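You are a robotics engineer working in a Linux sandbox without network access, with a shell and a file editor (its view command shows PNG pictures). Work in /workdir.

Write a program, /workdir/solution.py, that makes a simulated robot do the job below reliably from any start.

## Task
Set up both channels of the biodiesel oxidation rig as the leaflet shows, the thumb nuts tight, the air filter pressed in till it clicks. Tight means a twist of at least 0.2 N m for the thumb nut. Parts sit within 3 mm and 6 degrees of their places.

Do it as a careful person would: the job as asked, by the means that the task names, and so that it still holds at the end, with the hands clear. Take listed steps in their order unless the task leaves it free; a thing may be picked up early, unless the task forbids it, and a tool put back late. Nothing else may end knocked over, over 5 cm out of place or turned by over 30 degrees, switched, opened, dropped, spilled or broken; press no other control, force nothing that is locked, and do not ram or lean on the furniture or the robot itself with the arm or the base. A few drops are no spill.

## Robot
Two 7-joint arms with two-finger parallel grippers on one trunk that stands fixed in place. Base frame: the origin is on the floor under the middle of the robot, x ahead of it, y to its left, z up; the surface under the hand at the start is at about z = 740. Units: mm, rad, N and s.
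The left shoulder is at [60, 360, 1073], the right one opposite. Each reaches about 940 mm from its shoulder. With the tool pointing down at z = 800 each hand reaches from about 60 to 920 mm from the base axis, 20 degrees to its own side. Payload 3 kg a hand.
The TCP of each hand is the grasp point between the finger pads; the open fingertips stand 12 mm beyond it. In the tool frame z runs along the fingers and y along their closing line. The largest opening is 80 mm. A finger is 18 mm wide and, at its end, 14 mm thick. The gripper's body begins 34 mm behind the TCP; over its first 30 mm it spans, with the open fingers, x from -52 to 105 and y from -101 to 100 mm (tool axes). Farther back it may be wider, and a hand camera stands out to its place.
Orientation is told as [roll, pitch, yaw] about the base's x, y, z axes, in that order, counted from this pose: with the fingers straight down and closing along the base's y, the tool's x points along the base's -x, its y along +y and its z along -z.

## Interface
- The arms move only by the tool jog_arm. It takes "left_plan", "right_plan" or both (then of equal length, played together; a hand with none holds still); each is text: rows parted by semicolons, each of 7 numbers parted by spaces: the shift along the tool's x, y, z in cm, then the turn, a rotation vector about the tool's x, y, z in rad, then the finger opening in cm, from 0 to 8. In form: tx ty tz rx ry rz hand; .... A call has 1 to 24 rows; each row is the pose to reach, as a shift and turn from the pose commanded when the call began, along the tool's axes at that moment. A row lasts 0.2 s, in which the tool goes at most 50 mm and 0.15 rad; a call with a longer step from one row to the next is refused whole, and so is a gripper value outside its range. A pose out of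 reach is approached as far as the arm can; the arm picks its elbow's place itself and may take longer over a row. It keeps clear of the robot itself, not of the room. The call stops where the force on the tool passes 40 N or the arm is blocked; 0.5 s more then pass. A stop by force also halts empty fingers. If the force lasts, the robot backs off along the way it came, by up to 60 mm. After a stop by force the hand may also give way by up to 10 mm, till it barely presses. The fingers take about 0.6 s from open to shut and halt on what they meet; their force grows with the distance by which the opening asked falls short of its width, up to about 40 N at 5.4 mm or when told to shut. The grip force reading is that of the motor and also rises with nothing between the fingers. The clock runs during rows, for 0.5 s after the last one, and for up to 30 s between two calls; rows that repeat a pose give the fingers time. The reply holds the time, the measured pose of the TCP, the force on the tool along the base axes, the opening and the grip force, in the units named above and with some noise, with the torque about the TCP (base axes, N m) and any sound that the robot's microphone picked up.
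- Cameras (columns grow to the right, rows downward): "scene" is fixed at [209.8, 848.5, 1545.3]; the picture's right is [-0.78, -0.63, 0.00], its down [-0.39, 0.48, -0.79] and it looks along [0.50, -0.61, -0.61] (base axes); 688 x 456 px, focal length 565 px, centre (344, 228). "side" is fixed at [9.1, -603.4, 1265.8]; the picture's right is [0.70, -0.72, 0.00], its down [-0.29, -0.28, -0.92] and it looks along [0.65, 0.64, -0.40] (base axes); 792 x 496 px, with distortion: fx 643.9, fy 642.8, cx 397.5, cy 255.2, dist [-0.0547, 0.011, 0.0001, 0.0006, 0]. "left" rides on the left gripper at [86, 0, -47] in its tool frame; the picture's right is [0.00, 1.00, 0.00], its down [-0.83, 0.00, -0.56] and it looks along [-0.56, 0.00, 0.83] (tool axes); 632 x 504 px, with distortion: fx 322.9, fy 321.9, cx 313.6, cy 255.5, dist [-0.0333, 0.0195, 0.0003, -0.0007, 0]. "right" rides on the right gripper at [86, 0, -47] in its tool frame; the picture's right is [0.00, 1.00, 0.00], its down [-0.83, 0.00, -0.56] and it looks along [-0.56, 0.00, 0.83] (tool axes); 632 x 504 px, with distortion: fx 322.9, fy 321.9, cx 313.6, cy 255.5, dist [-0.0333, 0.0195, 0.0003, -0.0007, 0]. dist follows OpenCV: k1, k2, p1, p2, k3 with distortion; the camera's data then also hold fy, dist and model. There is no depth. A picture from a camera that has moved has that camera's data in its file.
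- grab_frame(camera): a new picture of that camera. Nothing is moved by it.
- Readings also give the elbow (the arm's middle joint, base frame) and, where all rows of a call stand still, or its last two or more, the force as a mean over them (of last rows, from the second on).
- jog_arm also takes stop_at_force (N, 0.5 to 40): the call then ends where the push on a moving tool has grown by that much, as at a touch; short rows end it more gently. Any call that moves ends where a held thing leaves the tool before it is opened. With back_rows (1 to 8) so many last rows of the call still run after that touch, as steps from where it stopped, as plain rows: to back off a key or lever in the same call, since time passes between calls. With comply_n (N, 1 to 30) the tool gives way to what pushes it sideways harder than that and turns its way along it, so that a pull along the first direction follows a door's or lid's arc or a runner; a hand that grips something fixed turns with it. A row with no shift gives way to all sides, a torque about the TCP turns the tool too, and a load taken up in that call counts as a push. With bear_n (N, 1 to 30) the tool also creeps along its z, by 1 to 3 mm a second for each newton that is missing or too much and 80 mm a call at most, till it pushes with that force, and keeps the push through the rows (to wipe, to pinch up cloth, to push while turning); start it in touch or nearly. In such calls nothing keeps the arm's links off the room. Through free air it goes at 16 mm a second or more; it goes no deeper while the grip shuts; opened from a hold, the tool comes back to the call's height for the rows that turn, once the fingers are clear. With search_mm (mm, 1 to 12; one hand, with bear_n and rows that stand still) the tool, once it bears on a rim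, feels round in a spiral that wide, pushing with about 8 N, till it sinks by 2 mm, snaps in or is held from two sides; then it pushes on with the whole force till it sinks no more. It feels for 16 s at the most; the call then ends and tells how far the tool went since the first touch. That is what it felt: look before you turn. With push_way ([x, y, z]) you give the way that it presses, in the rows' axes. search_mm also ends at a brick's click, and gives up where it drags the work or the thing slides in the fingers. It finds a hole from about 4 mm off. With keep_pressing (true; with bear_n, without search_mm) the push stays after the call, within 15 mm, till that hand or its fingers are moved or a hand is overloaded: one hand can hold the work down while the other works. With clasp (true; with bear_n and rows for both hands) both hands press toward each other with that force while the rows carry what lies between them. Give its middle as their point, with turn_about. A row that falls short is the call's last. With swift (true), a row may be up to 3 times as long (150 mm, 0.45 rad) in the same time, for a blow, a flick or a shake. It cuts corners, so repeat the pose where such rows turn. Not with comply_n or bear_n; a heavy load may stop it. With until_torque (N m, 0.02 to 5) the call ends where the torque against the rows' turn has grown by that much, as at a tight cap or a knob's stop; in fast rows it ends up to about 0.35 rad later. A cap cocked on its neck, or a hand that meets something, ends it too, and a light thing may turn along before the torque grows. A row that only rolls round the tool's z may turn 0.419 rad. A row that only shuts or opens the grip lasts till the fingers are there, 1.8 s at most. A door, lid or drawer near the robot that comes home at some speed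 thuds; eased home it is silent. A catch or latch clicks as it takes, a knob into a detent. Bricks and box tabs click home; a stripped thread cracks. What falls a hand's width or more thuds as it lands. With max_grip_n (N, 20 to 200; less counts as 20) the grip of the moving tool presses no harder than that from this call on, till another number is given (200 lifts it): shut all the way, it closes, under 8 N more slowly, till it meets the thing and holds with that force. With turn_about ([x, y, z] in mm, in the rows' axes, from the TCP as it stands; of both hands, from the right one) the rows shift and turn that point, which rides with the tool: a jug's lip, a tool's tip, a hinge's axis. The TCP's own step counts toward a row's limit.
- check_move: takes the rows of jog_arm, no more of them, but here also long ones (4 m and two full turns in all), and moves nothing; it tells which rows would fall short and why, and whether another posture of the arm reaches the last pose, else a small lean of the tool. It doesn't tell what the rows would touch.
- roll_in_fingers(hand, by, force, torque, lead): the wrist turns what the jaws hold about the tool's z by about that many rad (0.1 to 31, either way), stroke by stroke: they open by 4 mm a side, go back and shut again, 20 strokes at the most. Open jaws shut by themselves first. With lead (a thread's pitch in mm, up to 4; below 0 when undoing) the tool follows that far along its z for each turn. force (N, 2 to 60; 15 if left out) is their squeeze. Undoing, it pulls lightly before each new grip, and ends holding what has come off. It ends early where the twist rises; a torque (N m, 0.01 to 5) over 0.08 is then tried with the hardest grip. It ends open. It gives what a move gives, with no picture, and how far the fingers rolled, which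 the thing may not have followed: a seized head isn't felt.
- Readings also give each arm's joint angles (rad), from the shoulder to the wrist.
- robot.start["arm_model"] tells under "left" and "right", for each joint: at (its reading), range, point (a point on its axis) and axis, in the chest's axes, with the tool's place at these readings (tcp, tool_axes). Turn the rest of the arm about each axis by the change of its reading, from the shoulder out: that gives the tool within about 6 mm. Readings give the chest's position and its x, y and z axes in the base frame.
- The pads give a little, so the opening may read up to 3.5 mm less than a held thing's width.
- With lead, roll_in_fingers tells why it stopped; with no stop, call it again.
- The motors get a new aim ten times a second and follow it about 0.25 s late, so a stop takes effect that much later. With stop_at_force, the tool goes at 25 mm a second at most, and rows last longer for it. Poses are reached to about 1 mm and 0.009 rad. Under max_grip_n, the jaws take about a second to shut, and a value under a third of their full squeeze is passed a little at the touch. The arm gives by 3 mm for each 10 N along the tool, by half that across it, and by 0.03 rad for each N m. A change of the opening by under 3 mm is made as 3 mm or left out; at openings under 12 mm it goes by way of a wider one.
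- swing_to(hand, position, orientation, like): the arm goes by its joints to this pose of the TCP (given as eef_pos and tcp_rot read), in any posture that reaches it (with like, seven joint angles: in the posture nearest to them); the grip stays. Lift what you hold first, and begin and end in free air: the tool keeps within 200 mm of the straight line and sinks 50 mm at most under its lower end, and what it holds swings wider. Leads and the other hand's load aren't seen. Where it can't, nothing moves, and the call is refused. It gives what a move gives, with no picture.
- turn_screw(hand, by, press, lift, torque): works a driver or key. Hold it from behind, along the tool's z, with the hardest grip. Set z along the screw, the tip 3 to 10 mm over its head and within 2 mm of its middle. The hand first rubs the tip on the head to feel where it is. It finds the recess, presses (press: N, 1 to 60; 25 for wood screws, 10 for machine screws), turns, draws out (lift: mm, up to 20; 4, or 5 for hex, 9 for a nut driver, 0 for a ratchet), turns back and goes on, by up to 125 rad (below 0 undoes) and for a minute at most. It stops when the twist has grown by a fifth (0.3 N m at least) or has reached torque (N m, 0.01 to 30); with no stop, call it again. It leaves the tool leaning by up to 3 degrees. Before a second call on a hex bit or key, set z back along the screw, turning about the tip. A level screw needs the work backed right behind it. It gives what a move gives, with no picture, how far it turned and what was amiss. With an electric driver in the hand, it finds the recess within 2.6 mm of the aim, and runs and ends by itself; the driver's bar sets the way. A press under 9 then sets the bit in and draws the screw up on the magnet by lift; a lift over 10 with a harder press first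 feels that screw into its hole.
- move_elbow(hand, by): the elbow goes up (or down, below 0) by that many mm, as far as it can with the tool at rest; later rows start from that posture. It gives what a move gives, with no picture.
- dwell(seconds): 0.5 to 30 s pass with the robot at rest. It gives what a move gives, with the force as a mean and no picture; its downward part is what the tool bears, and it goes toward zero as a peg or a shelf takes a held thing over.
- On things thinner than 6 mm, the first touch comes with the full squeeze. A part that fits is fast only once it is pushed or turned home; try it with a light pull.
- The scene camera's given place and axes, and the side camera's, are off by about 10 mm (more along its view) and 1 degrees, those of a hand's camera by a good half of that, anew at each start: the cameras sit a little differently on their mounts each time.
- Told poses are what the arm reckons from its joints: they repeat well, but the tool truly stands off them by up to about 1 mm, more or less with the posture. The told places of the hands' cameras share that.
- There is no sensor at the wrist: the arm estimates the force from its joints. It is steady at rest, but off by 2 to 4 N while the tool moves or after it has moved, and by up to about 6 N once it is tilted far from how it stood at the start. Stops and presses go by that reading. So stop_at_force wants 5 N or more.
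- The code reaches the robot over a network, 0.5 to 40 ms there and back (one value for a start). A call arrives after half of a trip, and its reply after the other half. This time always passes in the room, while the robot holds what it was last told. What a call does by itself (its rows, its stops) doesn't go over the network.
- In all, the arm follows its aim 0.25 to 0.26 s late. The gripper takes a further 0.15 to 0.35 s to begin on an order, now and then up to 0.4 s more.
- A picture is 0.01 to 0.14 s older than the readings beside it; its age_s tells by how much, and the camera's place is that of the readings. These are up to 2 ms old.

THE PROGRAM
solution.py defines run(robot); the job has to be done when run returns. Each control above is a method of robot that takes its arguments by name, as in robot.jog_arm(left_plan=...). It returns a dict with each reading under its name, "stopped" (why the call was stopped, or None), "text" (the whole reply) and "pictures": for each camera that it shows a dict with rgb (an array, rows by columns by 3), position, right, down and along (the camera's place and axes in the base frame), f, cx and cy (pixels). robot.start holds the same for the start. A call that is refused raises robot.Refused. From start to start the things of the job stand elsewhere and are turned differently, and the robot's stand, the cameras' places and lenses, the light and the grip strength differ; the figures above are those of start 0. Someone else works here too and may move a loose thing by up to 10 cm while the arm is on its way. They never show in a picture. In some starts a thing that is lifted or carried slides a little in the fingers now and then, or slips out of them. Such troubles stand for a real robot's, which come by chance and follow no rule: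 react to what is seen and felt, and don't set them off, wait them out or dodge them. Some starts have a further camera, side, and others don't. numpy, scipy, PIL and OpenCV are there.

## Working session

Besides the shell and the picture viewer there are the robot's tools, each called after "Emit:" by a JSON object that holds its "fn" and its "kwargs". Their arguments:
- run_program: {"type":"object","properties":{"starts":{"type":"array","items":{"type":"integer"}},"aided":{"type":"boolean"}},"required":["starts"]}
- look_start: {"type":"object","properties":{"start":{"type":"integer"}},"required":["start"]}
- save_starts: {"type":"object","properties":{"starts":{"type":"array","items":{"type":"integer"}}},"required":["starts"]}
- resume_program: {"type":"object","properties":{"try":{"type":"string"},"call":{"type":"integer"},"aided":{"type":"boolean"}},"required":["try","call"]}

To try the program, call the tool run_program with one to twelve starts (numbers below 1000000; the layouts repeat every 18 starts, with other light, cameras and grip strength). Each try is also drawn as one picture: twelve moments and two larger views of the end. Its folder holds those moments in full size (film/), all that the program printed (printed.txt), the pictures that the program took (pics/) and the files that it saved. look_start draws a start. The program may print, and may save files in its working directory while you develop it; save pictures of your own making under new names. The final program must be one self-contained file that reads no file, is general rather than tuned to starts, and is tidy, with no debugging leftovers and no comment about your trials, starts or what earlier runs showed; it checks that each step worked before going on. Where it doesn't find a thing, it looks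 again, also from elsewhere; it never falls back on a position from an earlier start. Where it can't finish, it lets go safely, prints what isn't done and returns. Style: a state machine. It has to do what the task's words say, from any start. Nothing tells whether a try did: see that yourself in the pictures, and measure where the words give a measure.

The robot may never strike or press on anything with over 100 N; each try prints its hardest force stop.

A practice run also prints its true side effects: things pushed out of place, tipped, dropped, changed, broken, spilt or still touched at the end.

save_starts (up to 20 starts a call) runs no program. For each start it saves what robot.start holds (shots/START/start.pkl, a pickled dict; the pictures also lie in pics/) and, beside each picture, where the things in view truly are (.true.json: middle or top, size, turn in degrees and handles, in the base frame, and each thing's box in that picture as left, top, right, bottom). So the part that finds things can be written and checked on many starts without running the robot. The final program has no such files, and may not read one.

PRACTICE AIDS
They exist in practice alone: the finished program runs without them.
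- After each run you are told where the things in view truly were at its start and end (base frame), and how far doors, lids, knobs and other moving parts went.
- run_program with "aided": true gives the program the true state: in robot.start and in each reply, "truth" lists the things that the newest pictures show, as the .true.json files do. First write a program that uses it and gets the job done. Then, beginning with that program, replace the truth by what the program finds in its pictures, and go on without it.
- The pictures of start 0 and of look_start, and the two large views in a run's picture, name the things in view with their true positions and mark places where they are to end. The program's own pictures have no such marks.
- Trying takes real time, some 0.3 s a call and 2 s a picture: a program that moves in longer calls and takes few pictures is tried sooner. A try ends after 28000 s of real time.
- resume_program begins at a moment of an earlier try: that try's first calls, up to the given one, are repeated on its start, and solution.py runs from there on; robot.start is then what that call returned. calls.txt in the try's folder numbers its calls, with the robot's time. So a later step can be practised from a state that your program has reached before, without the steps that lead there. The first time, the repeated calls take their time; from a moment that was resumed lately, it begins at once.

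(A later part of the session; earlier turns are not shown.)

```bash
cd /workdir && cat src/a_vision.py src/b_shapes.py
```

```text
import cv2
import numpy as np
from scipy.spatial.transform import Rotation

UP = np.array([0.0, 0.0, 1.0])


# ---------------------------------------------------------------- poses (4 x 4, mm)

def pose(x=0.0, y=0.0, z=0.0, yaw=0.0):
    c, s = np.cos(yaw), np.sin(yaw)
    return np.array([[c, -s, 0, x], [s, c, 0, y], [0, 0, 1, z], [0, 0, 0, 1.0]])


def twist(v):
    """The pose made of a shift and a rotation vector."""
    T = np.eye(4)
    T[:3, 3] = v[:3]
    T[:3, :3] = cv2.Rodrigues(np.array(v[3:], float))[0]
    return T


def untwist(T):
    return np.r_[T[:3, 3], Rotation.from_matrix(T[:3, :3]).as_rotvec()]


def turn(x=0.0, y=0.0, z=0.0):
    return twist([0, 0, 0, x, y, z])


def inv(T):
    out = np.eye(4)
    out[:3, :3] = T[:3, :3].T
    out[:3, 3] = -T[:3, :3].T @ T[:3, 3]
    return out


def apply(T, points):
    return np.asarray(points, float) @ T[:3, :3].T + T[:3, 3]


def unit(v):
    return v / (np.linalg.norm(v, axis=-1, keepdims=True) + 1e-12)


def yaw_of(T):
    return float(np.arctan2(T[1, 0], T[0, 0]))


def lean_of(T):
    return float(np.arccos(np.clip(T[2, 2], -1, 1)))


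def wrap(a):
    return (a + np.pi) % (2 * np.pi) - np.pi


# ---------------------------------------------------------------- shapes

class Shape:
    """A rigid thing as a camera sees it: sampled edges, and the solids that hide edges.

    An edge's sign is +1 where its outer side is the brighter one, -1 where it is the
    darker one and 0 where either may be.
    """

    def __init__(self):
        self.edges = []
        self.cylinders = []
        self.boxes = []

    def edge(self, points, along, outward, sign=0, radius=0.0, tag=""):
        n = len(points)
        self.edges.append((np.c_[points, np.broadcast_to(along, (n, 3)), np.broadcast_to(outward, (n, 3)),
                                 np.full(n, radius), np.full(n, sign)], tag))

    def circle(self, x, y, z, r, sign=0, start=0.0, end=2 * np.pi, tag=""):
        n = int(np.clip((end - start) * r / 2.0, 4 + 2 * (end - start), 48))
        a = start + (np.arange(n) + 0.5) / n * (end - start)
        out = np.c_[np.cos(a), np.sin(a), np.zeros(n)]
        self.edge(r * out + (x, y, z), np.cross(UP, out), out, sign, tag=tag)

    def line(self, a, b, outward=(0, 0, 0), sign=0, radius=0.0, tag=""):
        a, b = np.array(a, float), np.array(b, float)
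        n = int(np.clip(np.linalg.norm(b - a) / 2.0, 3, 22))
        self.edge(a + np.outer((np.arange(n) + 0.5) / n, b - a), unit(b - a), outward, sign, radius, tag)

    def rod(self, a, b, r, sign=0, tag=""):
        """The two outlines of a round bar."""
        self.line(a, b, sign=sign, radius=r, tag=tag)
        self.line(a, b, sign=sign, radius=-r, tag=tag)

    def cylinder(self, x, y, z0, z1, r, ends=(True, True), sign=0, solid=True, tag=""):
        margin = min(1.5, (z1 - z0) / 4)
        self.rod((x, y, z0 + margin), (x, y, z1 - margin), r, sign, tag)
        for z, seen in zip((z0, z1), ends):
            if seen:
                self.circle(x, y, z, r, tag=tag)
        if solid:
            self.cylinders.append((x, y, z0, z1, r))

    def box(self, lo, hi, inset=2.0, foot=True, tag=""):
        lo, hi = np.array(lo, float), np.array(hi, float)
        for axis in range(3):
            u, v = (axis + 1) % 3, (axis + 2) % 3
            for cu in (lo, hi):
                for cv in (lo, hi):
                    a, b = np.zeros(3), np.zeros(3)
                    a[u] = b[u] = cu[u]
                    a[v] = b[v] = cv[v]
                    a[axis], b[axis] = lo[axis] + inset, hi[axis] - inset
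                    if foot or max(a[2], b[2]) > lo[2]:
                        self.line(a, b, tag=tag)
        self.boxes.append(np.r_[lo, hi])

    def done(self):
        self.samples = np.vstack([e for e, _ in self.edges]) if self.edges else np.zeros((0, 11))
        self.group = np.repeat(np.arange(len(self.edges)), [len(e) for e, _ in self.edges])
        self.tags = np.array([tag for _, tag in self.edges], str)[self.group]
        self.cylinders = np.array(self.cylinders, float).reshape(-1, 5)
        self.boxes = np.array(self.boxes, float).reshape(-1, 6)
        return self

    def outline(self, eye):
        """Edge points, their directions and their outer sides, seen from eye."""
        s = self.samples
        side = unit(np.cross(s[:, 3:6], s[:, :3] - eye))
        radius = s[:, 9:10]
        outward = np.where(radius != 0, side * np.sign(radius), s[:, 6:9])
        return s[:, :3] + side * radius, s[:, 3:6], outward

    def hides(self, points, eye, grow):
        """Which points this shape, grown by so much, hides from eye."""
        d = eye - points
        d = np.where(np.abs(d) < 1e-9, 1e-9, d)
        hidden = np.zeros(len(points), bool)
        if len(self.boxes):
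            t0 = (self.boxes[:, None, :3] - grow - points) / d
            t1 = (self.boxes[:, None, 3:] + grow - points) / d
            near, far = np.minimum(t0, t1).max(2), np.maximum(t0, t1).min(2)
            hidden |= ((near < far) & (far > 0) & (near < 1)).any(0)
        if len(self.cylinders):
            x, y, z0, z1, r = self.cylinders.T[:, :, None]
            px, py = points[:, 0] - x, points[:, 1] - y
            a = d[:, 0] ** 2 + d[:, 1] ** 2
            b = px * d[:, 0] + py * d[:, 1]
            disc = b * b - a * (px * px + py * py - (r + grow) ** 2)
            root = np.sqrt(np.maximum(disc, 0))
            t0, t1 = (z0 - grow - points[:, 2]) / d[:, 2], (z1 + grow - points[:, 2]) / d[:, 2]
            near = np.maximum((-b - root) / a, np.minimum(t0, t1))
            far = np.minimum((-b + root) / a, np.maximum(t0, t1))
            hidden |= ((disc > 0) & (near < far) & (far > 0) & (near < 1)).any(0)
        return hidden


class Body:
    """A shape at a pose."""

    def __init__(self, shape, T):
        self.shape, self.T = shape, T


def finger_shape(gap):
    """The gripper in its tool frame, as far as it hides things."""
    s = Shape()
    for side in (-1, 1):
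        for x, y0, y1, z0, z1 in ((10, -1, 16, -9, 13), (11, 4, 22, -20, -5), (12, 2, 28, -40, -16)):
            ys = sorted((side * (gap / 2 + y0), side * (gap / 2 + y1)))
            s.boxes.append((-x, ys[0], z0, x, ys[1], z1))
    s.boxes.append((-20, -101, -100, 20, 101, -34))
    return s.done()


# ---------------------------------------------------------------- pictures

class View:
    """A picture, with the pose that its camera had."""

    def __init__(self, picture, T, hiders=()):
        self.T = T
        self.hiders = list(hiders)
        self.rgb = np.asarray(picture["rgb"])
        self.image = cv2.GaussianBlur(self.rgb.astype(np.float32), (0, 0), 0.6)
        self.f = np.array([picture["f"], picture.get("fy", picture["f"])], float)
        self.c = np.array([picture["cx"], picture["cy"]], float)
        self.dist = np.array(picture.get("dist", np.zeros(5)), float)
        self.size = np.array(self.rgb.shape[1::-1])

    @property
    def eye(self):
        return self.T[:3, 3]

    def lens(self, q):
        """Pixels of points that are given in the camera's frame."""
        z = np.maximum(q[..., 2], 1.0)
        x, y = np.clip(q[..., 0] / z, -2, 2), np.clip(q[..., 1] / z, -2, 2)
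        k1, k2, p1, p2, k3 = self.dist
        r = x * x + y * y
        s = 1 + r * (k1 + r * (k2 + r * k3))
        return np.stack([x * s + 2 * p1 * x * y + p2 * (r + 2 * x * x),
                         y * s + p1 * (r + 2 * y * y) + 2 * p2 * x * y], -1) * self.f + self.c

    def project(self, points):
        return self.lens(apply(inv(self.T), points))

    def rays(self, pixels):
        K = np.array([[self.f[0], 0, self.c[0]], [0, self.f[1], self.c[1]], [0, 0, 1]])
        xy = cv2.undistortPoints(np.array(pixels, float).reshape(-1, 1, 2), K, self.dist).reshape(-1, 2)
        return unit(np.c_[xy, np.ones(len(xy))] @ self.T[:3, :3].T)

    def on_level(self, pixels, z):
        d = self.rays(pixels)
        return self.eye + d * ((z - self.eye[2]) / np.minimum(d[:, 2], -1e-3))[:, None]

    def inside(self, pixels, margin=4):
        return ((pixels > margin) & (pixels < self.size - 1 - margin)).all(-1)

    def sample(self, pixels, image=None):
        image = self.image if image is None else image
        pixels = np.asarray(pixels, np.float32)
        flat = pixels.reshape(-1, 2)
        rows = -(-len(flat) // 512)
        flat = np.resize(flat, (rows, 512, 2))
        out = cv2.remap(image, flat, None, cv2.INTER_LINEAR, borderMode=cv2.BORDER_REPLICATE)
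        count = int(np.prod(pixels.shape[:-1]))
        return out.reshape((-1,) + image.shape[2:])[:count].reshape(pixels.shape[:-1] + image.shape[2:])

    def sees(self, points, scene, own=None):
        """Which points lie in the picture with nothing of the scene in front of them."""
        seen = self.inside(self.project(points)) & ((points - self.eye) @ self.T[:3, 2] > 15)
        for body, grow in [(b, -0.35) for b in scene if b is not own] + [(b, 0.7) for b in self.hiders] + \
                ([(own, -0.25)] if own is not None else []):
            if not seen.any():
                break
            back = inv(body.T)
            seen[seen] = ~body.shape.hides(apply(back, points[seen]), apply(back, self.eye), grow)
        return seen

    def edges_of(self, body, scene):
        """The body's visible edge samples: numbers, points (its own frame), pixels, normals."""
        points, along, outward = body.shape.outline(apply(inv(body.T), self.eye))
        index = np.flatnonzero(self.sees(apply(body.T, points), scene, body))
        points, along, outward = points[index], along[index], outward[index]
        M = inv(self.T) @ body.T
        pixels = self.lens(apply(M, points))
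        step = self.lens(apply(M, points + 0.2 * along)) - pixels
        normals = unit(step)[:, ::-1] * (1, -1)
        side = ((self.lens(apply(M, points + 0.2 * outward)) - pixels) * normals).sum(1)
        normals[side < 0] *= -1
        scale = 0.2 * self.f[0] / np.maximum(apply(M, points)[:, 2], 1)
        keep = np.linalg.norm(step, axis=1) > 0.25 * scale
        return index[keep], points[keep], pixels[keep], normals[keep]

    def contrast(self, pixels, normals, signs, offsets):
        """Strength of an edge across each normal, at each of the offsets along it."""
        along = normals[:, None, ::-1] * (1, -1)
        line = pixels[:, None] + normals[:, None] * offsets[None, :, None]
        across = 0.75 * normals[:, None]
        outer = sum(self.sample(line + across + k * along) for k in (-1.2, 0, 1.2)) / 3
        inner = sum(self.sample(line - across + k * along) for k in (-1.2, 0, 1.2)) / 3
        step = outer - inner
        strength = np.linalg.norm(step, axis=2) / np.sqrt(3 * ((outer + inner).mean(2) / 2 + 20))
        return np.where(step.sum(2) * signs[:, None] < 0, 0.15 * strength, strength)

    def nearest_edges(self, pixels, normals, signs, reach):
        """For each sample the offset of the likeliest edge within reach, and a weight for it."""
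        offsets = np.arange(-reach - 0.5, reach + 0.75, 0.5)
        g = self.contrast(pixels, normals, signs, offsets)
        peak = (g[:, 1:-1] >= g[:, :-2]) & (g[:, 1:-1] > g[:, 2:])
        score = np.where(peak, np.sqrt(np.minimum(g[:, 1:-1], 3.0)), 0) * np.exp(-0.5 * (offsets[1:-1] / (0.8 * reach)) ** 2)
        k = score.argmax(1) + 1
        rows = np.arange(len(k))
        a, b, c = g[rows, k - 1], g[rows, k], g[rows, k + 1]
        found = offsets[k] + 0.25 * (a - c) / np.minimum(a - 2 * b + c, -1e-6)
        weight = np.clip((b - 0.22) / 0.6, 0, 1) * (score.max(1) > 0)
        return np.where(weight > 0, found, 0), weight


# ---------------------------------------------------------------- fitting shapes to pictures

class Unknown:
    """A pose that a fit may change, with the spread (mm, rad) of its first guess on each axis.

    It moves bodies and views. The axes are those of the body's or the camera's own frame,
    or of the frame given in it; a spread of zero holds an axis fixed.
    """

    def __init__(self, movers, spread, frame=None):
        self.movers = list(movers)
        self.spread = np.array(spread, float)
        self.frame = np.eye(4) if frame is None else frame
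        self.value = np.zeros(6)

    def change(self, step):
        self.value += step
        D = self.frame @ twist(step) @ inv(self.frame)
        for mover in self.movers:
            mover.T = mover.T @ D


def fit(views, bodies, unknowns, scene, reaches=(6, 4, 2.5, 2, 1.5, 1.5)):
    """Change the unknowns till the bodies' edges lie on the pictures' edges.

    Returns for each body the share of its visible edge samples that met an edge, and their number.
    """
    n = 6 * len(unknowns)
    spread = np.concatenate([u.spread for u in unknowns]) if unknowns else np.zeros(0)
    free = spread > 0
    nudges = [twist(d) for d in np.diag([0.01] * 3 + [1e-4] * 3)]
    for reach in reaches:
        rows, gaps, weights = [], [], []
        met, seen = np.zeros(len(bodies)), np.zeros(len(bodies))
        for view in views:
            for b, body in enumerate(bodies):
                index, points, pixels, normals = view.edges_of(body, scene)
                if not len(index):
                    continue
                gap, weight = view.nearest_edges(pixels, normals, body.shape.samples[index, 10], reach)
                met[b] += ((np.abs(gap) < 1.1) * np.minimum(3 * weight, 1)).sum()
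                seen[b] += len(index)
                M = inv(view.T) @ body.T
                J = np.zeros((len(index), n))
                for k, u in enumerate(unknowns):
                    moves_view = any(m is view for m in u.movers)
                    if moves_view or any(m is body for m in u.movers):
                        for axis in np.flatnonzero(u.spread):
                            D = u.frame @ nudges[axis] @ inv(u.frame)
                            moved = view.lens(apply(inv(D) @ M if moves_view else M @ D, points))
                            J[:, 6 * k + axis] = ((moved - pixels) * normals).sum(1) / (0.01 if axis < 3 else 1e-4)
                rows.append(J[:, free])
                gaps.append(gap)
                weights.append(weight)
        if not rows or not free.any():
            break
        J, gap, weight = np.vstack(rows), np.concatenate(gaps), np.concatenate(weights)
        value = np.concatenate([u.value for u in unknowns])[free]
        prior = 6.0 / spread[free] ** 2
        step = np.zeros(free.sum())
        for scale in (reach, 0.5 * reach, 0.35 * reach, 0.35 * reach):
            w = weight / (1 + ((gap - J @ step) / scale) ** 2) ** 1.5
            step = np.linalg.solve((J * w[:, None]).T @ J + np.diag(prior), J.T @ (w * gap) - prior * value)
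        full = np.zeros(n)
        full[free] = step
        for k, u in enumerate(unknowns):
            u.change(full[6 * k:6 * k + 6])
    return met / np.maximum(seen, 1), seen


# ---------------------------------------------------------------- the rig and its parts
# Sizes in mm. The rig's origin is on the bench between the wells, x to the back, y to channel A.
# A part's origin is on its main axis at its lowest point.

DECK = 55.0
WELL_Y, POST_Y, RING_Y, PORT_X, PORT_Y = 42.0, 77.0, 117.0, 50.0, 35.0
AIR_X, PROBE_X = 50.0, -38.0


def rig_shape():
    s = Shape()
    s.boxes.append((-60, -153, 0, 70, 153, DECK))
    s.line((-60, -72, DECK), (-60, 72, DECK), tag="front")
    s.line((70, -72, DECK), (70, 72, DECK), (1, 0, 0), 1, tag="back")
    s.circle(AIR_X, 0, DECK, 3.0, 1, tag="air")
    s.circle(PROBE_X, 0, DECK, 2.3, 1, tag="probe")
    for side in (1, -1):
        s.line((-56, side * 76, DECK - 0.6), (66, side * 76, DECK - 0.6), (0, side, 0), 1, tag="seam")
        s.circle(0, side * WELL_Y, DECK, 20.4, 1, tag="well")
        s.circle(0, side * RING_Y, DECK + 7, 25.6, -1, tag="ring")
        s.circle(0, side * RING_Y, DECK + 8, 30, 1, tag="ring")
        s.circle(0, side * RING_Y, DECK, 30, 1, tag="ring")
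        s.circle(0, side * RING_Y, DECK, 25.6, -1, tag="ring")
        for a in np.linspace(0, 2 * np.pi, 40, endpoint=False):
            s.cylinders.append((27.8 * np.cos(a), side * RING_Y + 27.8 * np.sin(a), DECK, DECK + 7.5, 2.4))
        s.cylinder(0, side * POST_Y, DECK, 125, 6.5, (False, True), tag="post")
        s.cylinder(0, side * POST_Y, 125, 151.2, 4, (False, False), tag="stud")
        s.circle(0, side * POST_Y, 152.3, 3.1, tag="stud top")
        s.cylinder(PORT_X, side * PORT_Y, DECK, 123.4, 4.9, (False, False), tag="pipe")
        s.cylinder(PORT_X, side * PORT_Y, 123.4, 141.4, 7.4, tag="port")
        s.circle(PORT_X, side * PORT_Y, 140.8, 3.2, 1, tag="port hole")
    return s.done()


def sleeve_shape():
    s = Shape()
    s.cylinder(0, 0, 1, 46, 20, (True, False), tag="body")
    s.cylinder(0, 0, 46, 58, 23, tag="flange")
    s.circle(0, 0, 58, 17.5, tag="bore")
    return s.done()


def glass_shape(r, height, band):
    s = Shape()
    s.cylinder(0, 0, 0, height, r, solid=False, tag="wall")
    s.circle(0, 0, band, r, tag="band")
    s.circle(0, 0, band + 3, r, tag="band")
    return s.done()


def plate(s, r, ear, ear_r, z0, z1):
    """A drop-shaped plate whose ear lies on the x axis."""
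    a = np.arccos((r - ear_r) / ear)
    for z in (z0, z1):
        s.circle(0, 0, z, r, start=a, end=2 * np.pi - a, tag="round")
        s.circle(ear, 0, z, ear_r, start=-a, end=a, tag="ear")
        for side in (1, -1):
            n = np.array([np.cos(a), side * np.sin(a), 0])
            s.line(n * r + (0, 0, z), n * ear_r + (ear, 0, z), n, tag="flank")
    for t in np.linspace(0, 1, 9):
        s.cylinders.append((t * ear, 0, z0, z1, r + t * (ear_r - r)))


def cover_shape():
    s = Shape()
    plate(s, 26.85, 40, 8.85, 7, 15)
    s.circle(40, 0, 15, 4.4, tag="ear hole")
    s.circle(-9, 0, 15, 6.3, 1, tag="hole")
    s.cylinder(12, 0, 15, 23, 6.4, tag="boss")
    s.circle(12, 0, 22.6, 3.25, 1, tag="boss hole")
    s.cylinder(0, 0, 0, 7, 21, (True, False), tag="spigot")
    return s.done()


def head_shape():
    s = Shape()
    plate(s, 18.85, 35, 8.85, 7, 15)
    s.circle(35, 0, 15, 4.4, tag="ear hole")
    s.circle(7, 0, 15, 3.35, 1, tag="hole")
    s.circle(-7, 0, 15, 3.35, 1, tag="hole")
    s.cylinder(0, 0, 0, 7, 12, (True, False), tag="spigot")
    return s.done()


def nut_shape():
    s = Shape()
    s.cylinder(0, 0, 4, 14, 13, tag="knurl")
    s.cylinder(0, 0, 0, 4, 8, (True, False), tag="collar")
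    s.circle(0, 0, 14, 4, 1, tag="hole")
    return s.done()


def lance_shape():
    """The long leg on the z axis, the short one 50 mm along x."""
    s = Shape()
    s.cylinder(0, 0, 0, 105, 2.9, (True, False), tag="long leg")
    s.cylinder(50, 0, 93, 105, 2.9, (True, False), tag="short leg")
    for x in (0, 50):
        s.cylinder(x, 0, 105, 111.5, 4.85, tag="collar")
        s.cylinder(x, 0, 111.5, 130, 2.9, (False, False), tag="neck")
    s.box((14, -5.8, 132.6), (36, 5.8, 146.8), tag="block")
    return s.done()


def bridge_shape():
    s = Shape()
    for x in (-28, 28):
        s.cylinder(x, 0, 0, 14, 3, (True, False), tag="leg")
        s.cylinder(x, 0, 14, 20, 4.85, tag="collar")
        s.cylinder(x, 0, 20, 39, 2.8, (False, False), tag="neck")
    s.box((-11.7, -5.8, 41.5), (11.7, 5.8, 55.6), tag="block")
    return s.done()


def electrode_shape():
    s = Shape()
    s.cylinder(0, 0, 0, 58, 5.9, (True, False), tag="shaft")
    s.cylinder(0, 0, 58, 82.5, 8.9, tag="cap")
    s.circle(0, 0, 84, 7.5, tag="top")
    return s.done()


def probe_shape():
    s = Shape()
    s.cylinder(0, 0, 0, 30, 2, (True, False), tag="shaft")
    s.cylinder(0, 0, 30, 58.5, 7, tag="cap")
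    s.circle(0, 0, 60, 5.5, tag="top")
    return s.done()


def filter_shape():
    s = Shape()
    s.cylinder(0, 0, 0, 12, 3, (True, False), tag="shaft")
    s.cylinder(0, 0, 12, 56, 11, tag="cap")
    s.circle(0, 0, 26, 11, tag="band")
    s.circle(0, 0, 44, 11, tag="band")
    s.circle(0, 0, 58, 9, tag="top")
    return s.done()


def rack_shape(depth, width):
    s = Shape()
    s.box((-depth / 2, -width / 2, 0), (depth / 2, width / 2, 42), foot=False, tag="rack")
    return s.done()


SHAPES = {"rig": rig_shape(), "sleeve": sleeve_shape(), "tube": glass_shape(15.9, 120, 102),
          "cup": glass_shape(24.9, 70, 53.7), "cover": cover_shape(), "head": head_shape(), "nut": nut_shape(),
          "lance": lance_shape(), "bridge": bridge_shape(), "electrode": electrode_shape(),
          "probe": probe_shape(), "filter": filter_shape(),
          "glass rack": rack_shape(76, 204), "electrode rack": rack_shape(80, 210)}
```

```bash
cd /workdir && for f in base.py lib_dev.py geo.py dims.py col.py ov.py t5.py; do echo "=== $f"; cat $f; done; ls runs/* v | head -150; head -60 layouts.txt
```

```text
=== base.py
import numpy as np, cv2, pickle
from scipy.spatial.transform import Rotation as Rot
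R0=np.diag([-1.,1.,-1.])
def rot(roll=0,pitch=0,yaw=0):
    return Rot.from_euler('xyz',[roll,pitch,yaw]).as_matrix()@R0
class Dev:
    def __init__(s,robot):
        s.r=robot; s.last=robot.start; s.n=0; s.grip={'left':8,'right':8}
    def pose(s,h):
        return np.array(s.last[h+'_eef_pos']), rot(*s.last[h+'_tcp_rot'])
    def rows(s,h,p,R,g,step=45):
        p0,Ra=s.pose(h)
        R=Ra if R is None else R
        d=Ra.T@(np.array(p,float)-p0); rv=Rot.from_matrix(Ra.T@R).as_rotvec()
        n=int(max(1,np.ceil(np.linalg.norm(d)/step),np.ceil(np.linalg.norm(rv)/0.14)))
        return [list(d*k/n/10)+list(rv*k/n)+[g] for k in range(1,n+1)]
    def move(s,h,p,R=None,g=None,step=45,hold=0,**kw):
        if g is not None: s.grip[h]=g
        for _ in range(4):
            rows=s.rows(h,p,R,s.grip[h],step)
            rows+= [rows[-1]]*hold
            s.last=s.r.jog_arm(**{h+'_plan':';'.join(' '.join('%.4f'%x for x in r) for r in rows[:24])},**kw)
            if len(rows)<=24 or s.last['stopped']: break
        s.say(h)
        return s.last
    def say(s,h):
        L=s.last
        print('t',L['time_s'],h,L[h+'_eef_pos'],L[h+'_tcp_rot'],'F',L[h+'_force'],'T',L[h+'_wrist_torque'],'gap',L[h+'_finger_gap'],L[h+'_grasp_force'],'stop',L['stopped'],list(L.get('pictures',{})), [k for k in L if 'sound' in k and L[k]])
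    def pic(s,c,name):
        o=s.r.grab_frame(camera=c); p=dict(o['pictures'][c]); p['read']={k:v for k,v in o.items() if k!='pictures'}
        pickle.dump(p,open(name+'.pkl','wb'))
        return p
=== lib_dev.py
import pickle, json, numpy as np, cv2
def st(i): return pickle.load(open(f'shots/{i}/start.pkl','rb'))
def ld(run,name): return pickle.load(open(f'runs/{run}/{name}.pkl','rb'))
def sheet(ims,cols,out,s=1,flip=True,labels=None):
    L=[]
    for i,im in enumerate(ims):
        im=np.ascontiguousarray(im[::-1,::-1,::-1] if flip else im[:,:,::-1])
        im=cv2.resize(im,None,fx=s,fy=s,interpolation=cv2.INTER_CUBIC if s>1 else cv2.INTER_AREA)
        if labels: cv2.putText(im,str(labels[i]),(5,18),0,0.55,(0,255,255),2)
        L.append(im)
    H=max(i.shape[0] for i in L); W=max(i.shape[1] for i in L)
    L=[cv2.copyMakeBorder(i,0,H-i.shape[0],0,W-i.shape[1],0) for i in L]
    while len(L)%cols: L.append(np.zeros_like(L[0]))
    cv2.imwrite(out,np.vstack([np.hstack(L[r:r+cols]) for r in range(0,len(L),cols)]))
=== geo.py
import numpy as np, cv2
from scipy.spatial.transform import Rotation as Rot
np.set_printoptions(precision=3,suppress=True,linewidth=200)
def campose(p,corr=None):
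    R=np.array([p['right'],p['down'],p['along']],float).T
    u,_,v=np.linalg.svd(R); R=u@v
    c=np.array(p['position'],float)
    if corr is not None:
        c=c+R@corr[:3]; R=R@Rot.from_rotvec(corr[3:6]).as_matrix()
    return c,R
def proj(p,X,corr=None,pose=None):
    c,R=campose(p,corr) if pose is None else pose
    q=(np.asarray(X,float)-c)@R
    x=q[...,0]/q[...,2]; y=q[...,1]/q[...,2]
    k1,k2,p1,p2,k3=p.get('dist',[0]*5)
    f,fy,cx,cy=p['f'],p.get('fy',p['f']),p['cx'],p['cy']
    if corr is not None and len(corr)>6:
        f+=corr[6]; fy+=corr[6]; cx+=corr[7]; cy+=corr[8]; k1+=corr[9]
    r=x*x+y*y; s=1+r*(k1+r*(k2+r*k3))
    return np.stack([f*(x*s+2*p1*x*y+p2*(r+2*x*x))+cx, fy*(y*s+p1*(r+2*y*y)+2*p2*x*y)+cy],-1)
def ray(p,uv,corr=None):
    c,R=campose(p,corr)
    K=np.array([[p['f'],0,p['cx']],[0,p.get('fy',p['f']),p['cy']],[0,0,1.]])
    n=cv2.undistortPoints(np.asarray(uv,float).reshape(-1,1,2),K,np.array(p.get('dist',[0]*5),float)).reshape(-1,2)
    d=np.c_[n,np.ones(len(n))]@R.T
    return c,d/np.linalg.norm(d,axis=1,keepdims=True)
=== dims.py
from lib_dev import *
import geo,sys
exec(open('src/a_vision.py').read()); exec(open('src/b_shapes.py').read())
np.set_printoptions(precision=2,suppress=True,linewidth=200)
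r='003_start13'
NOM=np.eye(4); NOM[:3,:3]=np.array([[0,1,0],[-.8268,0,-.5624],[-.5624,0,.8268]]).T; NOM[:3,3]=(85.7,.2,-47.3)
def mk(n,run=r,gap=80):
    p=ld(run,n); T=np.eye(4); c,R=geo.campose(p); T[:3,:3]=R; T[:3,3]=c
    tool=T@inv(NOM)
    v=View(p,T@twist(np.load('corr_%s.npy'%n[0])),[Body(finger_shape(gap),tool)]); v.name=n; return v
def draw(v,bodies,scene,s=3,crop=None):
    im=cv2.resize(v.rgb,None,fx=s,fy=s,interpolation=cv2.INTER_CUBIC); U=[]
    for b in bodies:
        i,_,px,_=v.edges_of(b,scene); U.append(px)
        for u in px: cv2.circle(im,tuple(int(x) for x in (u+.5)*s*16-8),20,(255,0,255),-1,cv2.LINE_AA,4)
    if crop:
        U=np.vstack(U); lo=np.maximum((U.min(0)-crop)*s,0).astype(int); hi=((U.max(0)+crop)*s).astype(int); im=im[lo[1]:hi[1],lo[0]:hi[0]]
    return im
def B(k,x,y,z=740,yaw=0,off=0):
    b=Body(SHAPES[k],pose(x,y+1,z,np.radians(yaw))@pose(-off)); b.kind=k; return b
def report(views,b,scene,reach=3):
    rows={}
    for v in views:
        i,pts,px,nr=v.edges_of(b,scene)
        if not len(i): continue
        g,w=v.nearest_edges(px,nr,b.shape.samples[i,10],reach)
        out=b.shape.outline(apply(inv(b.T),v.eye))[2][i]
        J=np.stack([((v.project(apply(b.T,pts+.01*d))-px)*nr).sum(1)/.01 for d in (np.eye(3)[0],np.eye(3)[1],np.eye(3)[2],out)],1)
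        for k in np.unique(b.shape.group[i]):
            m=b.shape.group[i]==k; e=b.shape.edges[k][0]
            key=k-1 if e[0,9]<0 else k
            rows.setdefault(key,[]).append(np.c_[J[m],g[m],w[m]])
    for k in sorted(rows):
        A=np.vstack(rows[k]); J,g,w=A[:,:4],A[:,4],A[:,5]; x=np.zeros(4); e,tag=b.shape.edges[k]
        if w.sum()<5: continue
        for sc in (3,1.5,.8,.8):
            ww=w/(1+((g-J@x)/sc)**2)**1.5; x=np.linalg.solve((J*ww[:,None]).T@J+np.eye(4)*.5,J.T@(ww*g))
        c=e[:,:3].mean(0); rr=abs(e[0,9]) or np.linalg.norm(e[0,:3]-c)
        print('  %-9s %s c=%s r=%.1f d(xyzr)=%s w=%.2f in=%.2f'%(tag,'rod' if e[0,9] else '   ',c.round(1),rr,x,w.mean(),ww.sum()/w.sum()))
if __name__=='__main__':
    L=[mk('L%02d'%i) for i in range(27)]; R=[mk('R%02d'%i) for i in range(11)]
    S=dict(rig=B('rig',725.5,50),sleeve=B('sleeve',665,243),sleeve2=B('sleeve',685,-133),cup=B('cup',671,421),cup2=B('cup',603,-292),tube=B('tube',775,347,746),tube2=B('tube',775,407,746),
      cover=B('cover',581,280,740,-102,11),cover2=B('cover',599,-190,740,113,11),head=B('head',587,181,740,119,12),head2=B('head',557,-94,740,-74,12),nut=B('nut',577,108),nut2=B('nut',598,32),
      lance=B('lance',754,258,746),lance2=B('lance',754,300,746),bridge=B('bridge',806,-190,768,90),bridge2=B('bridge',806,-290,768,90),electrode=B('electrode',756.5,-160,746),electrode2=B('electrode',756.5,-210,746),
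      probe=B('probe',756.5,-265,752),filter=B('filter',756.5,-320,770),rackL=B('glass rack',776,341.5),rackR=B('electrode rack',777,-245))
    for k in ('lance','lance2'): S[k].T=S[k].T@turn(0,.03,0)
    sc=list(S.values())
    for it in range(2):
        U=[Unknown([b],[3,3,0 if b.kind not in('lance','tube') else 1]+([.05,.05] if b.kind in('lance','tube','electrode') else [0,0])+[.05 if b.kind in('rig','cover','head','lance','bridge') else 0]) for b in sc]
        U+=[Unknown(L,[3]*3+[.01]*3),Unknown(R,[3]*3+[.01]*3)]+[Unknown([v],[.5]*3+[.002]*3) for v in L+R]
        q=fit(L+R,sc,U,sc,(4,3,2,2))
    for (k,b),a,n in zip(S.items(),*q): print(k,untwist(b.T),round(a,2),n)
    pickle.dump(({k:(b.kind,b.T) for k,b in S.items()},{v.name:v.T for v in L+R}),open('fit13.pkl','wb'))
    for k in sys.argv[1:]: print(k); report(L+R,S[k],sc)
=== col.py
from dims import *
import collections
A=collections.defaultdict(list)
def balanced(rgb):
    im=cv2.GaussianBlur(rgb.astype(np.float32),(0,0),1.0); px=im[::4,::4].reshape(-1,3)
    g=np.ones(3)
    for tol in (.25,.1,.06):
        q=px/g; m=(np.ptp(q,axis=1)<tol*q.max(1))&(q.max(1)>60)&(q.max(1)<235); g=np.median(px[m]/px[m].mean(1,keepdims=True),0)
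    return (im/g).astype(np.float32),g
for i in range(18):
    d=st(i)
    for c in ('left','right'):
        p=d['pictures'][c]; im,g=balanced(p['rgb']); hsv=cv2.cvtColor(im,cv2.COLOR_RGB2HSV)
        A['gain'].append(g)
        for t in json.load(open(f'shots/{i}/pics/000_{c}.true.json'))['things']:
            l,tp,r_,b=t['box']; q=hsv[max(tp,0):b,max(l,0):r_].reshape(-1,3)
            if len(q)<200 or l<=0 or r_>=631: continue
            k=t['name']; fr={'air lance':.04,'vapour bridge':.12}.get(k,.35)
            q=q[q[:,1]>=np.quantile(q[:,1],1-fr)]; h=q[:,0]
            if k=='tube head': h=(h+180)%360-180
            A[k].append([np.median(h),np.median(q[:,1]),np.median(q[:,2])])
for k,v in A.items(): print(k,len(v),np.percentile(v,[0,10,50,90,100],axis=0).T.tolist().__repr__()[:0],*np.percentile(v,[0,10,50,90,100],axis=0).T)
for n,k,pt in [('R00','probe',(-7,0,45)),('R00','probe',(0,0,60)),('R00','filter',(-11,0,35)),('R00','electrode',(-9,0,70)),('R00','electrode',(0,0,84)),('L05','rig',(43,35,132)),('L08','nut',(8,0,14)),('L08','nut',(30,0,0)),('L16','nut',(8,0,14)),('L16','nut',(30,0,0))]:
    S,VT=pickle.load(open('fit13.pkl','rb')); v=mk(n); v.T=VT[n]; hsv=cv2.cvtColor(balanced(v.rgb)[0],cv2.COLOR_RGB2HSV); print(k,v.sample(v.project(apply(S[k][1],[pt])),hsv))
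=== ov.py
from dims import *
S,VT=pickle.load(open('fit13.pkl','rb'))
S={k:Body(SHAPES[a],T) for k,(a,T) in S.items()}; sc=list(S.values())
def ov(n,k,size=420,raw=False,pt=None,rad=None):
    v=mk(n); v.T=VT[n]
    if pt is None:
        im=draw(v,[S[k]],sc,6,8)
        if raw:
            px=v.edges_of(S[k],sc)[2]; lo=np.maximum(px.min(0)-8,0).astype(int); hi=(px.max(0)+8).astype(int); im=v.rgb[lo[1]:hi[1],lo[0]:hi[0]]
    else:
        u=v.project(apply(S[k].T,[pt]))[0].astype(int); s=8
        im=cv2.resize(v.rgb,None,fx=s,fy=s,interpolation=cv2.INTER_CUBIC) if raw else draw(v,[S[k]],sc,s)
        im=im[max(0,u[1]-rad)*s:(u[1]+rad)*s,max(0,u[0]-rad)*s:(u[0]+rad)*s]
    f=size/max(im.shape[:2]); im=cv2.resize(im,None,fx=f,fy=f,interpolation=cv2.INTER_CUBIC if f>1 else cv2.INTER_AREA)
    return (255*(im/255.)**.7).astype(np.uint8)
if __name__=='__main__':
    sheet([ov('L05','rig',raw=True,pt=(0,76,140),rad=35),ov('L05','rig',raw=True,pt=(50,35,135),rad=28),ov('L05','rig',raw=True,pt=(0,42,55),rad=45),ov('L11','rig',raw=True,pt=(0,118,58),rad=65),
    ov('L21','nut',raw=True),ov('L17','nut',raw=True),ov('L20','cover',raw=True),ov('L19','cover',raw=True),ov('L21','head',raw=True),ov('L18','head',raw=True),ov('L01','sleeve',raw=True),ov('L02','lance',raw=True)],4,'v/a.png')
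=== t5.py
def run(robot):
    D=Dev(robot); h='left'
    X0,Y0=726.3,126.7
    D.move('right',(500,-350,1050),rot())
    def touch(a,b):
        D.move(h,a,rot(),0)
        o=D.move(h,b,rot(),0,step=10,stop_at_force=5)
        p=np.array(o[h+'_eef_pos'])
        print('RES post top at tool',np.round([p[0]-X0,Y0-p[1],p[2]-892.3],1),bool(o['stopped']))
        D.move(h,a,rot(),0)
    D.say=lambda h:None
    D.move(h,(726,187,950),rot(),0,hold=3)
    for tx,ty in [(0,-60),(0,-95),(0,-103),(16,-60),(-16,-60),(-25,-60)]:
        touch((X0+tx,Y0-ty,868),(X0+tx,Y0-ty,828))
    D.move(h,(X0-45,187,868))
    for z in (850,835,820,810): touch((X0-45,187,z),(X0-10,187,z))
    D.move(h,(X0-45,187,868)); D.move(h,(X0+40,187,868))
    for z in (850,825): touch((X0+40,192,z),(X0+10,192,z))
    D.move(h,(X0+40,187,868)); D.move(h,(X0-40,187,868))
    for tx,ty in [(-41,-26),(-41,-19),(-41,0),(-54,0),(-62,0)]:
        touch((X0+tx,Y0-ty,868),(X0+tx,Y0-ty,822))
    D.move(h,(X0-62,Y0,920)); D.move(h,(X0+86,Y0,920))
    for tx,ty in [(86,0),(100,0),(112,0),(90,-19),(78,0)]:
        touch((X0+tx,Y0-ty,868),(X0+tx,Y0-ty,822))
    D.move(h,(X0+78,Y0,950))
runs/002_start0:
calls.txt
film
film.png
leaf0.pkl
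leaf1.pkl
leaf2.pkl
leaf3.pkl
leaf4.pkl
leaf5.pkl
leaf6.pkl
pics
printed.txt
solution.py

runs/003_start13:
L00.pkl
L01.pkl
L02.pkl
L03.pkl
L04.pkl
L05.pkl
L06.pkl
L07.pkl
L08.pkl
L09.pkl
L10.pkl
L11.pkl
L12.pkl
L13.pkl
L14.pkl
L15.pkl
L16.pkl
L17.pkl
L18.pkl
L19.pkl
L20.pkl
L21.pkl
L22.pkl
L23.pkl
L24.pkl
L25.pkl
L26.pkl
R00.pkl
R01.pkl
R02.pkl
R03.pkl
R04.pkl
R05.pkl
R06.pkl
R07.pkl
R08.pkl
R09.pkl
R10.pkl
calls.txt
film
film.png
leaf0.pkl
leaf1.pkl
leaf2.pkl
leaf3.pkl
leaf4.pkl
leaf5.pkl
leaf6.pkl
leaf7.pkl
leaf8.pkl
leaf9.pkl
pics
printed.txt
solution.py

runs/004_start13:
G00.pkl
G01.pkl
G02.pkl
G03.pkl
G04.pkl
G05.pkl
H00.pkl
H01.pkl
H02.pkl
H03.pkl
H04.pkl
H05.pkl
calls.txt
film
film.png
pics
printed.txt
solution.py

runs/005_start13:
calls.txt
film
film.png
pics
printed.txt
solution.py

runs/006_start13:
calls.txt
film
film.png
pics
printed.txt
solution.py

v:
a.png
b.png
leaf0.png
leaf1.png
leaf2.png
leaf3.png
leaf4.png
leaf5.png
leaf6.png
sc0.png
sc1.png
0 ['scene', 'right', 'left', 'side'] [601.5, 224.9, 1118.8] [527.8, -179.0, 1127.2] [-0.0, 0.2, 1073.0] [1.0, 0.0, 0.0]
     ('air lance', (780.0, 258.0, 817.0)) 0.0 [60.0, 12.0, 147.0] [742.0, 891.0]
     ('air lance', (780.0, 300.0, 817.0)) 0.0 [60.0, 12.0, 147.0] [742.0, 891.0]
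     ('cup cover', (580.0, 318.0, 752.0)) -95.0 [76.0, 54.0, 23.0] [740.0, 763.0]
     ('cup cover', (591.0, -207.0, 752.0)) 109.0 [76.0, 54.0, 23.0] [740.0, 763.0]
     ('electrode', (757.0, -210.0, 788.0)) -90.0 [18.0, 18.0, 84.0] [746.0, 830.0]
     ('electrode', (757.0, -160.0, 788.0)) -90.0 [18.0, 18.0, 84.0] [746.0, 830.0]
     ('heat sleeve', (668.0, 232.0, 769.0)) -104.0 [46.0, 46.0, 58.0] [740.0, 798.0]
     ('heat sleeve', (686.0, -180.0, 769.0)) -109.0 [46.0, 46.0, 58.0] [740.0, 798.0]
     ('measuring cup', (596.0, -307.0, 775.0)) -93.0 [50.0, 50.0, 70.0] [740.0, 810.0]
     ('measuring cup', (609.0, 402.0, 775.0)) -86.0 [50.0, 50.0, 70.0] [740.0, 810.0]
     ('reaction tube', (775.0, 347.0, 806.0)) -90.0 [32.0, 32.0, 120.0] [746.0, 866.0]
     ('reaction tube', (775.0, 407.0, 806.0)) -90.0 [32.0, 32.0, 120.0] [746.0, 866.0]
     ('tube head', (568.0, 178.0, 747.0)) 124.0 [63.0, 38.0, 15.0] [740.0, 755.0]
     ('tube head', (605.0, -97.0, 747.0)) -49.0 [63.0, 38.0, 15.0] [740.0, 755.0]
     ('vapour bridge', (807.0, -290.0, 796.0)) -90.0 [66.0, 12.0, 56.0] [768.0, 824.0]
     ('vapour bridge', (807.0, -190.0, 796.0)) -90.0 [66.0, 12.0, 56.0] [768.0, 824.0]
1 ['scene', 'right', 'left', 'side'] [469.3, 250.6, 1064.4] [489.0, -191.6, 1081.5] [0.1, -0.1, 1073.2] [1.0, -0.0002, 0.0]
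     ('air lance', (780.0, 258.0, 817.0)) 0.0 [60.0, 12.0, 147.0] [742.0, 891.0]
     ('air lance', (780.0, 300.0, 817.0)) 0.0 [60.0, 12.0, 147.0] [742.0, 891.0]
     ('cup cover', (590.0, -179.0, 752.0)) 67.0 [76.0, 54.0, 23.0] [740.0, 763.0]
     ('cup cover', (592.0, 290.0, 752.0)) -106.0 [76.0, 54.0, 23.0] [740.0, 763.0]
     ('electrode', (757.0, -210.0, 788.0)) -90.0 [18.0, 18.0, 84.0] [746.0, 830.0]
     ('electrode', (757.0, -160.0, 788.0)) -90.0 [18.0, 18.0, 84.0] [746.0, 830.0]
     ('heat sleeve', (682.0, -164.0, 769.0)) -86.0 [46.0, 46.0, 58.0] [740.0, 798.0]
     ('heat sleeve', (688.0, 245.0, 769.0)) -97.0 [46.0, 46.0, 58.0] [740.0, 798.0]
     ('measuring cup', (635.0, -313.0, 775.0)) -94.0 [50.0, 50.0, 70.0] [740.0, 810.0]
     ('measuring cup', (652.0, 408.0, 775.0)) -83.0 [50.0, 50.0, 70.0] [740.0, 810.0]
     ('reaction tube', (775.0, 347.0, 806.0)) -90.0 [32.0, 32.0, 120.0] [746.0, 866.0]
     ('reaction tube', (775.0, 407.0, 806.0)) -90.0 [32.0, 32.0, 120.0] [746.0, 866.0]
     ('tube head', (563.0, 179.0, 747.0)) 111.0 [63.0, 38.0, 15.0] [740.0, 755.0]
     ('tube head', (586.0, -79.0, 747.0)) -89.0 [63.0, 38.0, 15.0] [740.0, 755.0]
     ('vapour bridge', (807.0, -290.0, 796.0)) -90.0 [66.0, 12.0, 56.0] [768.0, 824.0]
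     ('vapour bridge', (807.0, -190.0, 796.0)) -90.0 [66.0, 12.0, 56.0] [768.0, 824.0]
2 ['scene', 'right', 'left', 'side'] [628.2, 265.3, 1115.0] [527.7, -184.6, 1117.4] [-0.0, -0.1, 1072.8] [1.0, 0.0, 0.0]
     ('air lance', (780.0, 258.0, 817.0)) 0.0 [60.0, 12.0, 147.0] [742.0, 891.0]
     ('air lance', (780.0, 300.0, 817.0)) 0.0 [60.0, 12.0, 147.0] [742.0, 891.0]
     ('cup cover', (592.0, -223.0, 752.0)) 95.0 [76.0, 54.0, 23.0] [740.0, 763.0]
     ('cup cover', (612.0, 293.0, 752.0)) -89.0 [76.0, 54.0, 23.0] [740.0, 763.0]
     ('electrode', (757.0, -210.0, 788.0)) -90.0 [18.0, 18.0, 84.0] [746.0, 830.0]
     ('electrode', (757.0, -160.0, 788.0)) -90.0 [18.0, 18.0, 84.0] [746.0, 830.0]
     ('heat sleeve', (696.0, -159.0, 769.0)) -92.0 [46.0, 46.0, 58.0] [740.0, 798.0]
     ('heat sleeve', (703.0, 276.0, 769.0)) -101.0 [46.0, 46.0, 58.0] [740.0, 798.0]
     ('measuring cup', (646.0, 418.0, 775.0)) -111.0 [50.0, 50.0, 70.0] [740.0, 810.0]
     ('measuring cup', (673.0, -237.0, 775.0)) -93.0 [50.0, 50.0, 70.0] [740.0, 810.0]
     ('reaction tube', (775.0, 347.0, 806.0)) -90.0 [32.0, 32.0, 120.0] [746.0, 866.0]
     ('reaction tube', (775.0, 407.0, 806.0)) -90.0 [32.0, 32.0, 120.0] [746.0, 866.0]
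     ('tube head', (557.0, 164.0, 747.0)) 91.0 [63.0, 38.0, 15.0] [740.0, 755.0]
     ('tube head', (579.0, -71.0, 747.0)) -60.0 [63.0, 38.0, 15.0] [740.0, 755.0]
     ('vapour bridge', (807.0, -290.0, 796.0)) -90.0 [66.0, 12.0, 56.0] [768.0, 824.0]
     ('vapour bridge', (807.0, -190.0, 796.0)) -90.0 [66.0, 12.0, 56.0] [768.0, 824.0]
3 ['scene', 'right', 'left', 'side'] [576.3, 297.6, 1146.0] [497.9, -271.9, 1130.4] [0.0, 0.1, 1072.9] [1.0, 0.0, 0.0]
     ('air lance', (780.0, 258.0, 817.0)) 0.0 [60.0, 12.0, 147.0] [742.0, 891.0]
     ('air lance', (780.0, 300.0, 817.0)) 0.0 [60.0, 12.0, 147.0] [742.0, 891.0]
     ('cup cover', (585.0, 276.0, 752.0)) -104.0 [76.0, 54.0, 23.0] [740.0, 763.0]
     ('cup cover', (598.0, -186.0, 752.0)) 85.0 [76.0, 54.0, 23.0] [740.0, 763.0]
     ('electrode', (757.0, -210.0, 788.0)) -90.0 [18.0, 18.0, 84.0] [746.0, 830.0]
     ('electrode', (757.0, -160.0, 788.0)) -90.0 [18.0, 18.0, 84.0] [746.0, 830.0]
     ('heat sleeve', (679.0, -149.0, 769.0)) -83.0 [46.0, 46.0, 58.0] [740.0, 798.0]
     ('heat sleeve', (680.0, 238.0, 769.0)) -102.0 [46.0, 46.0, 58.0] [740.0, 798.0]
```

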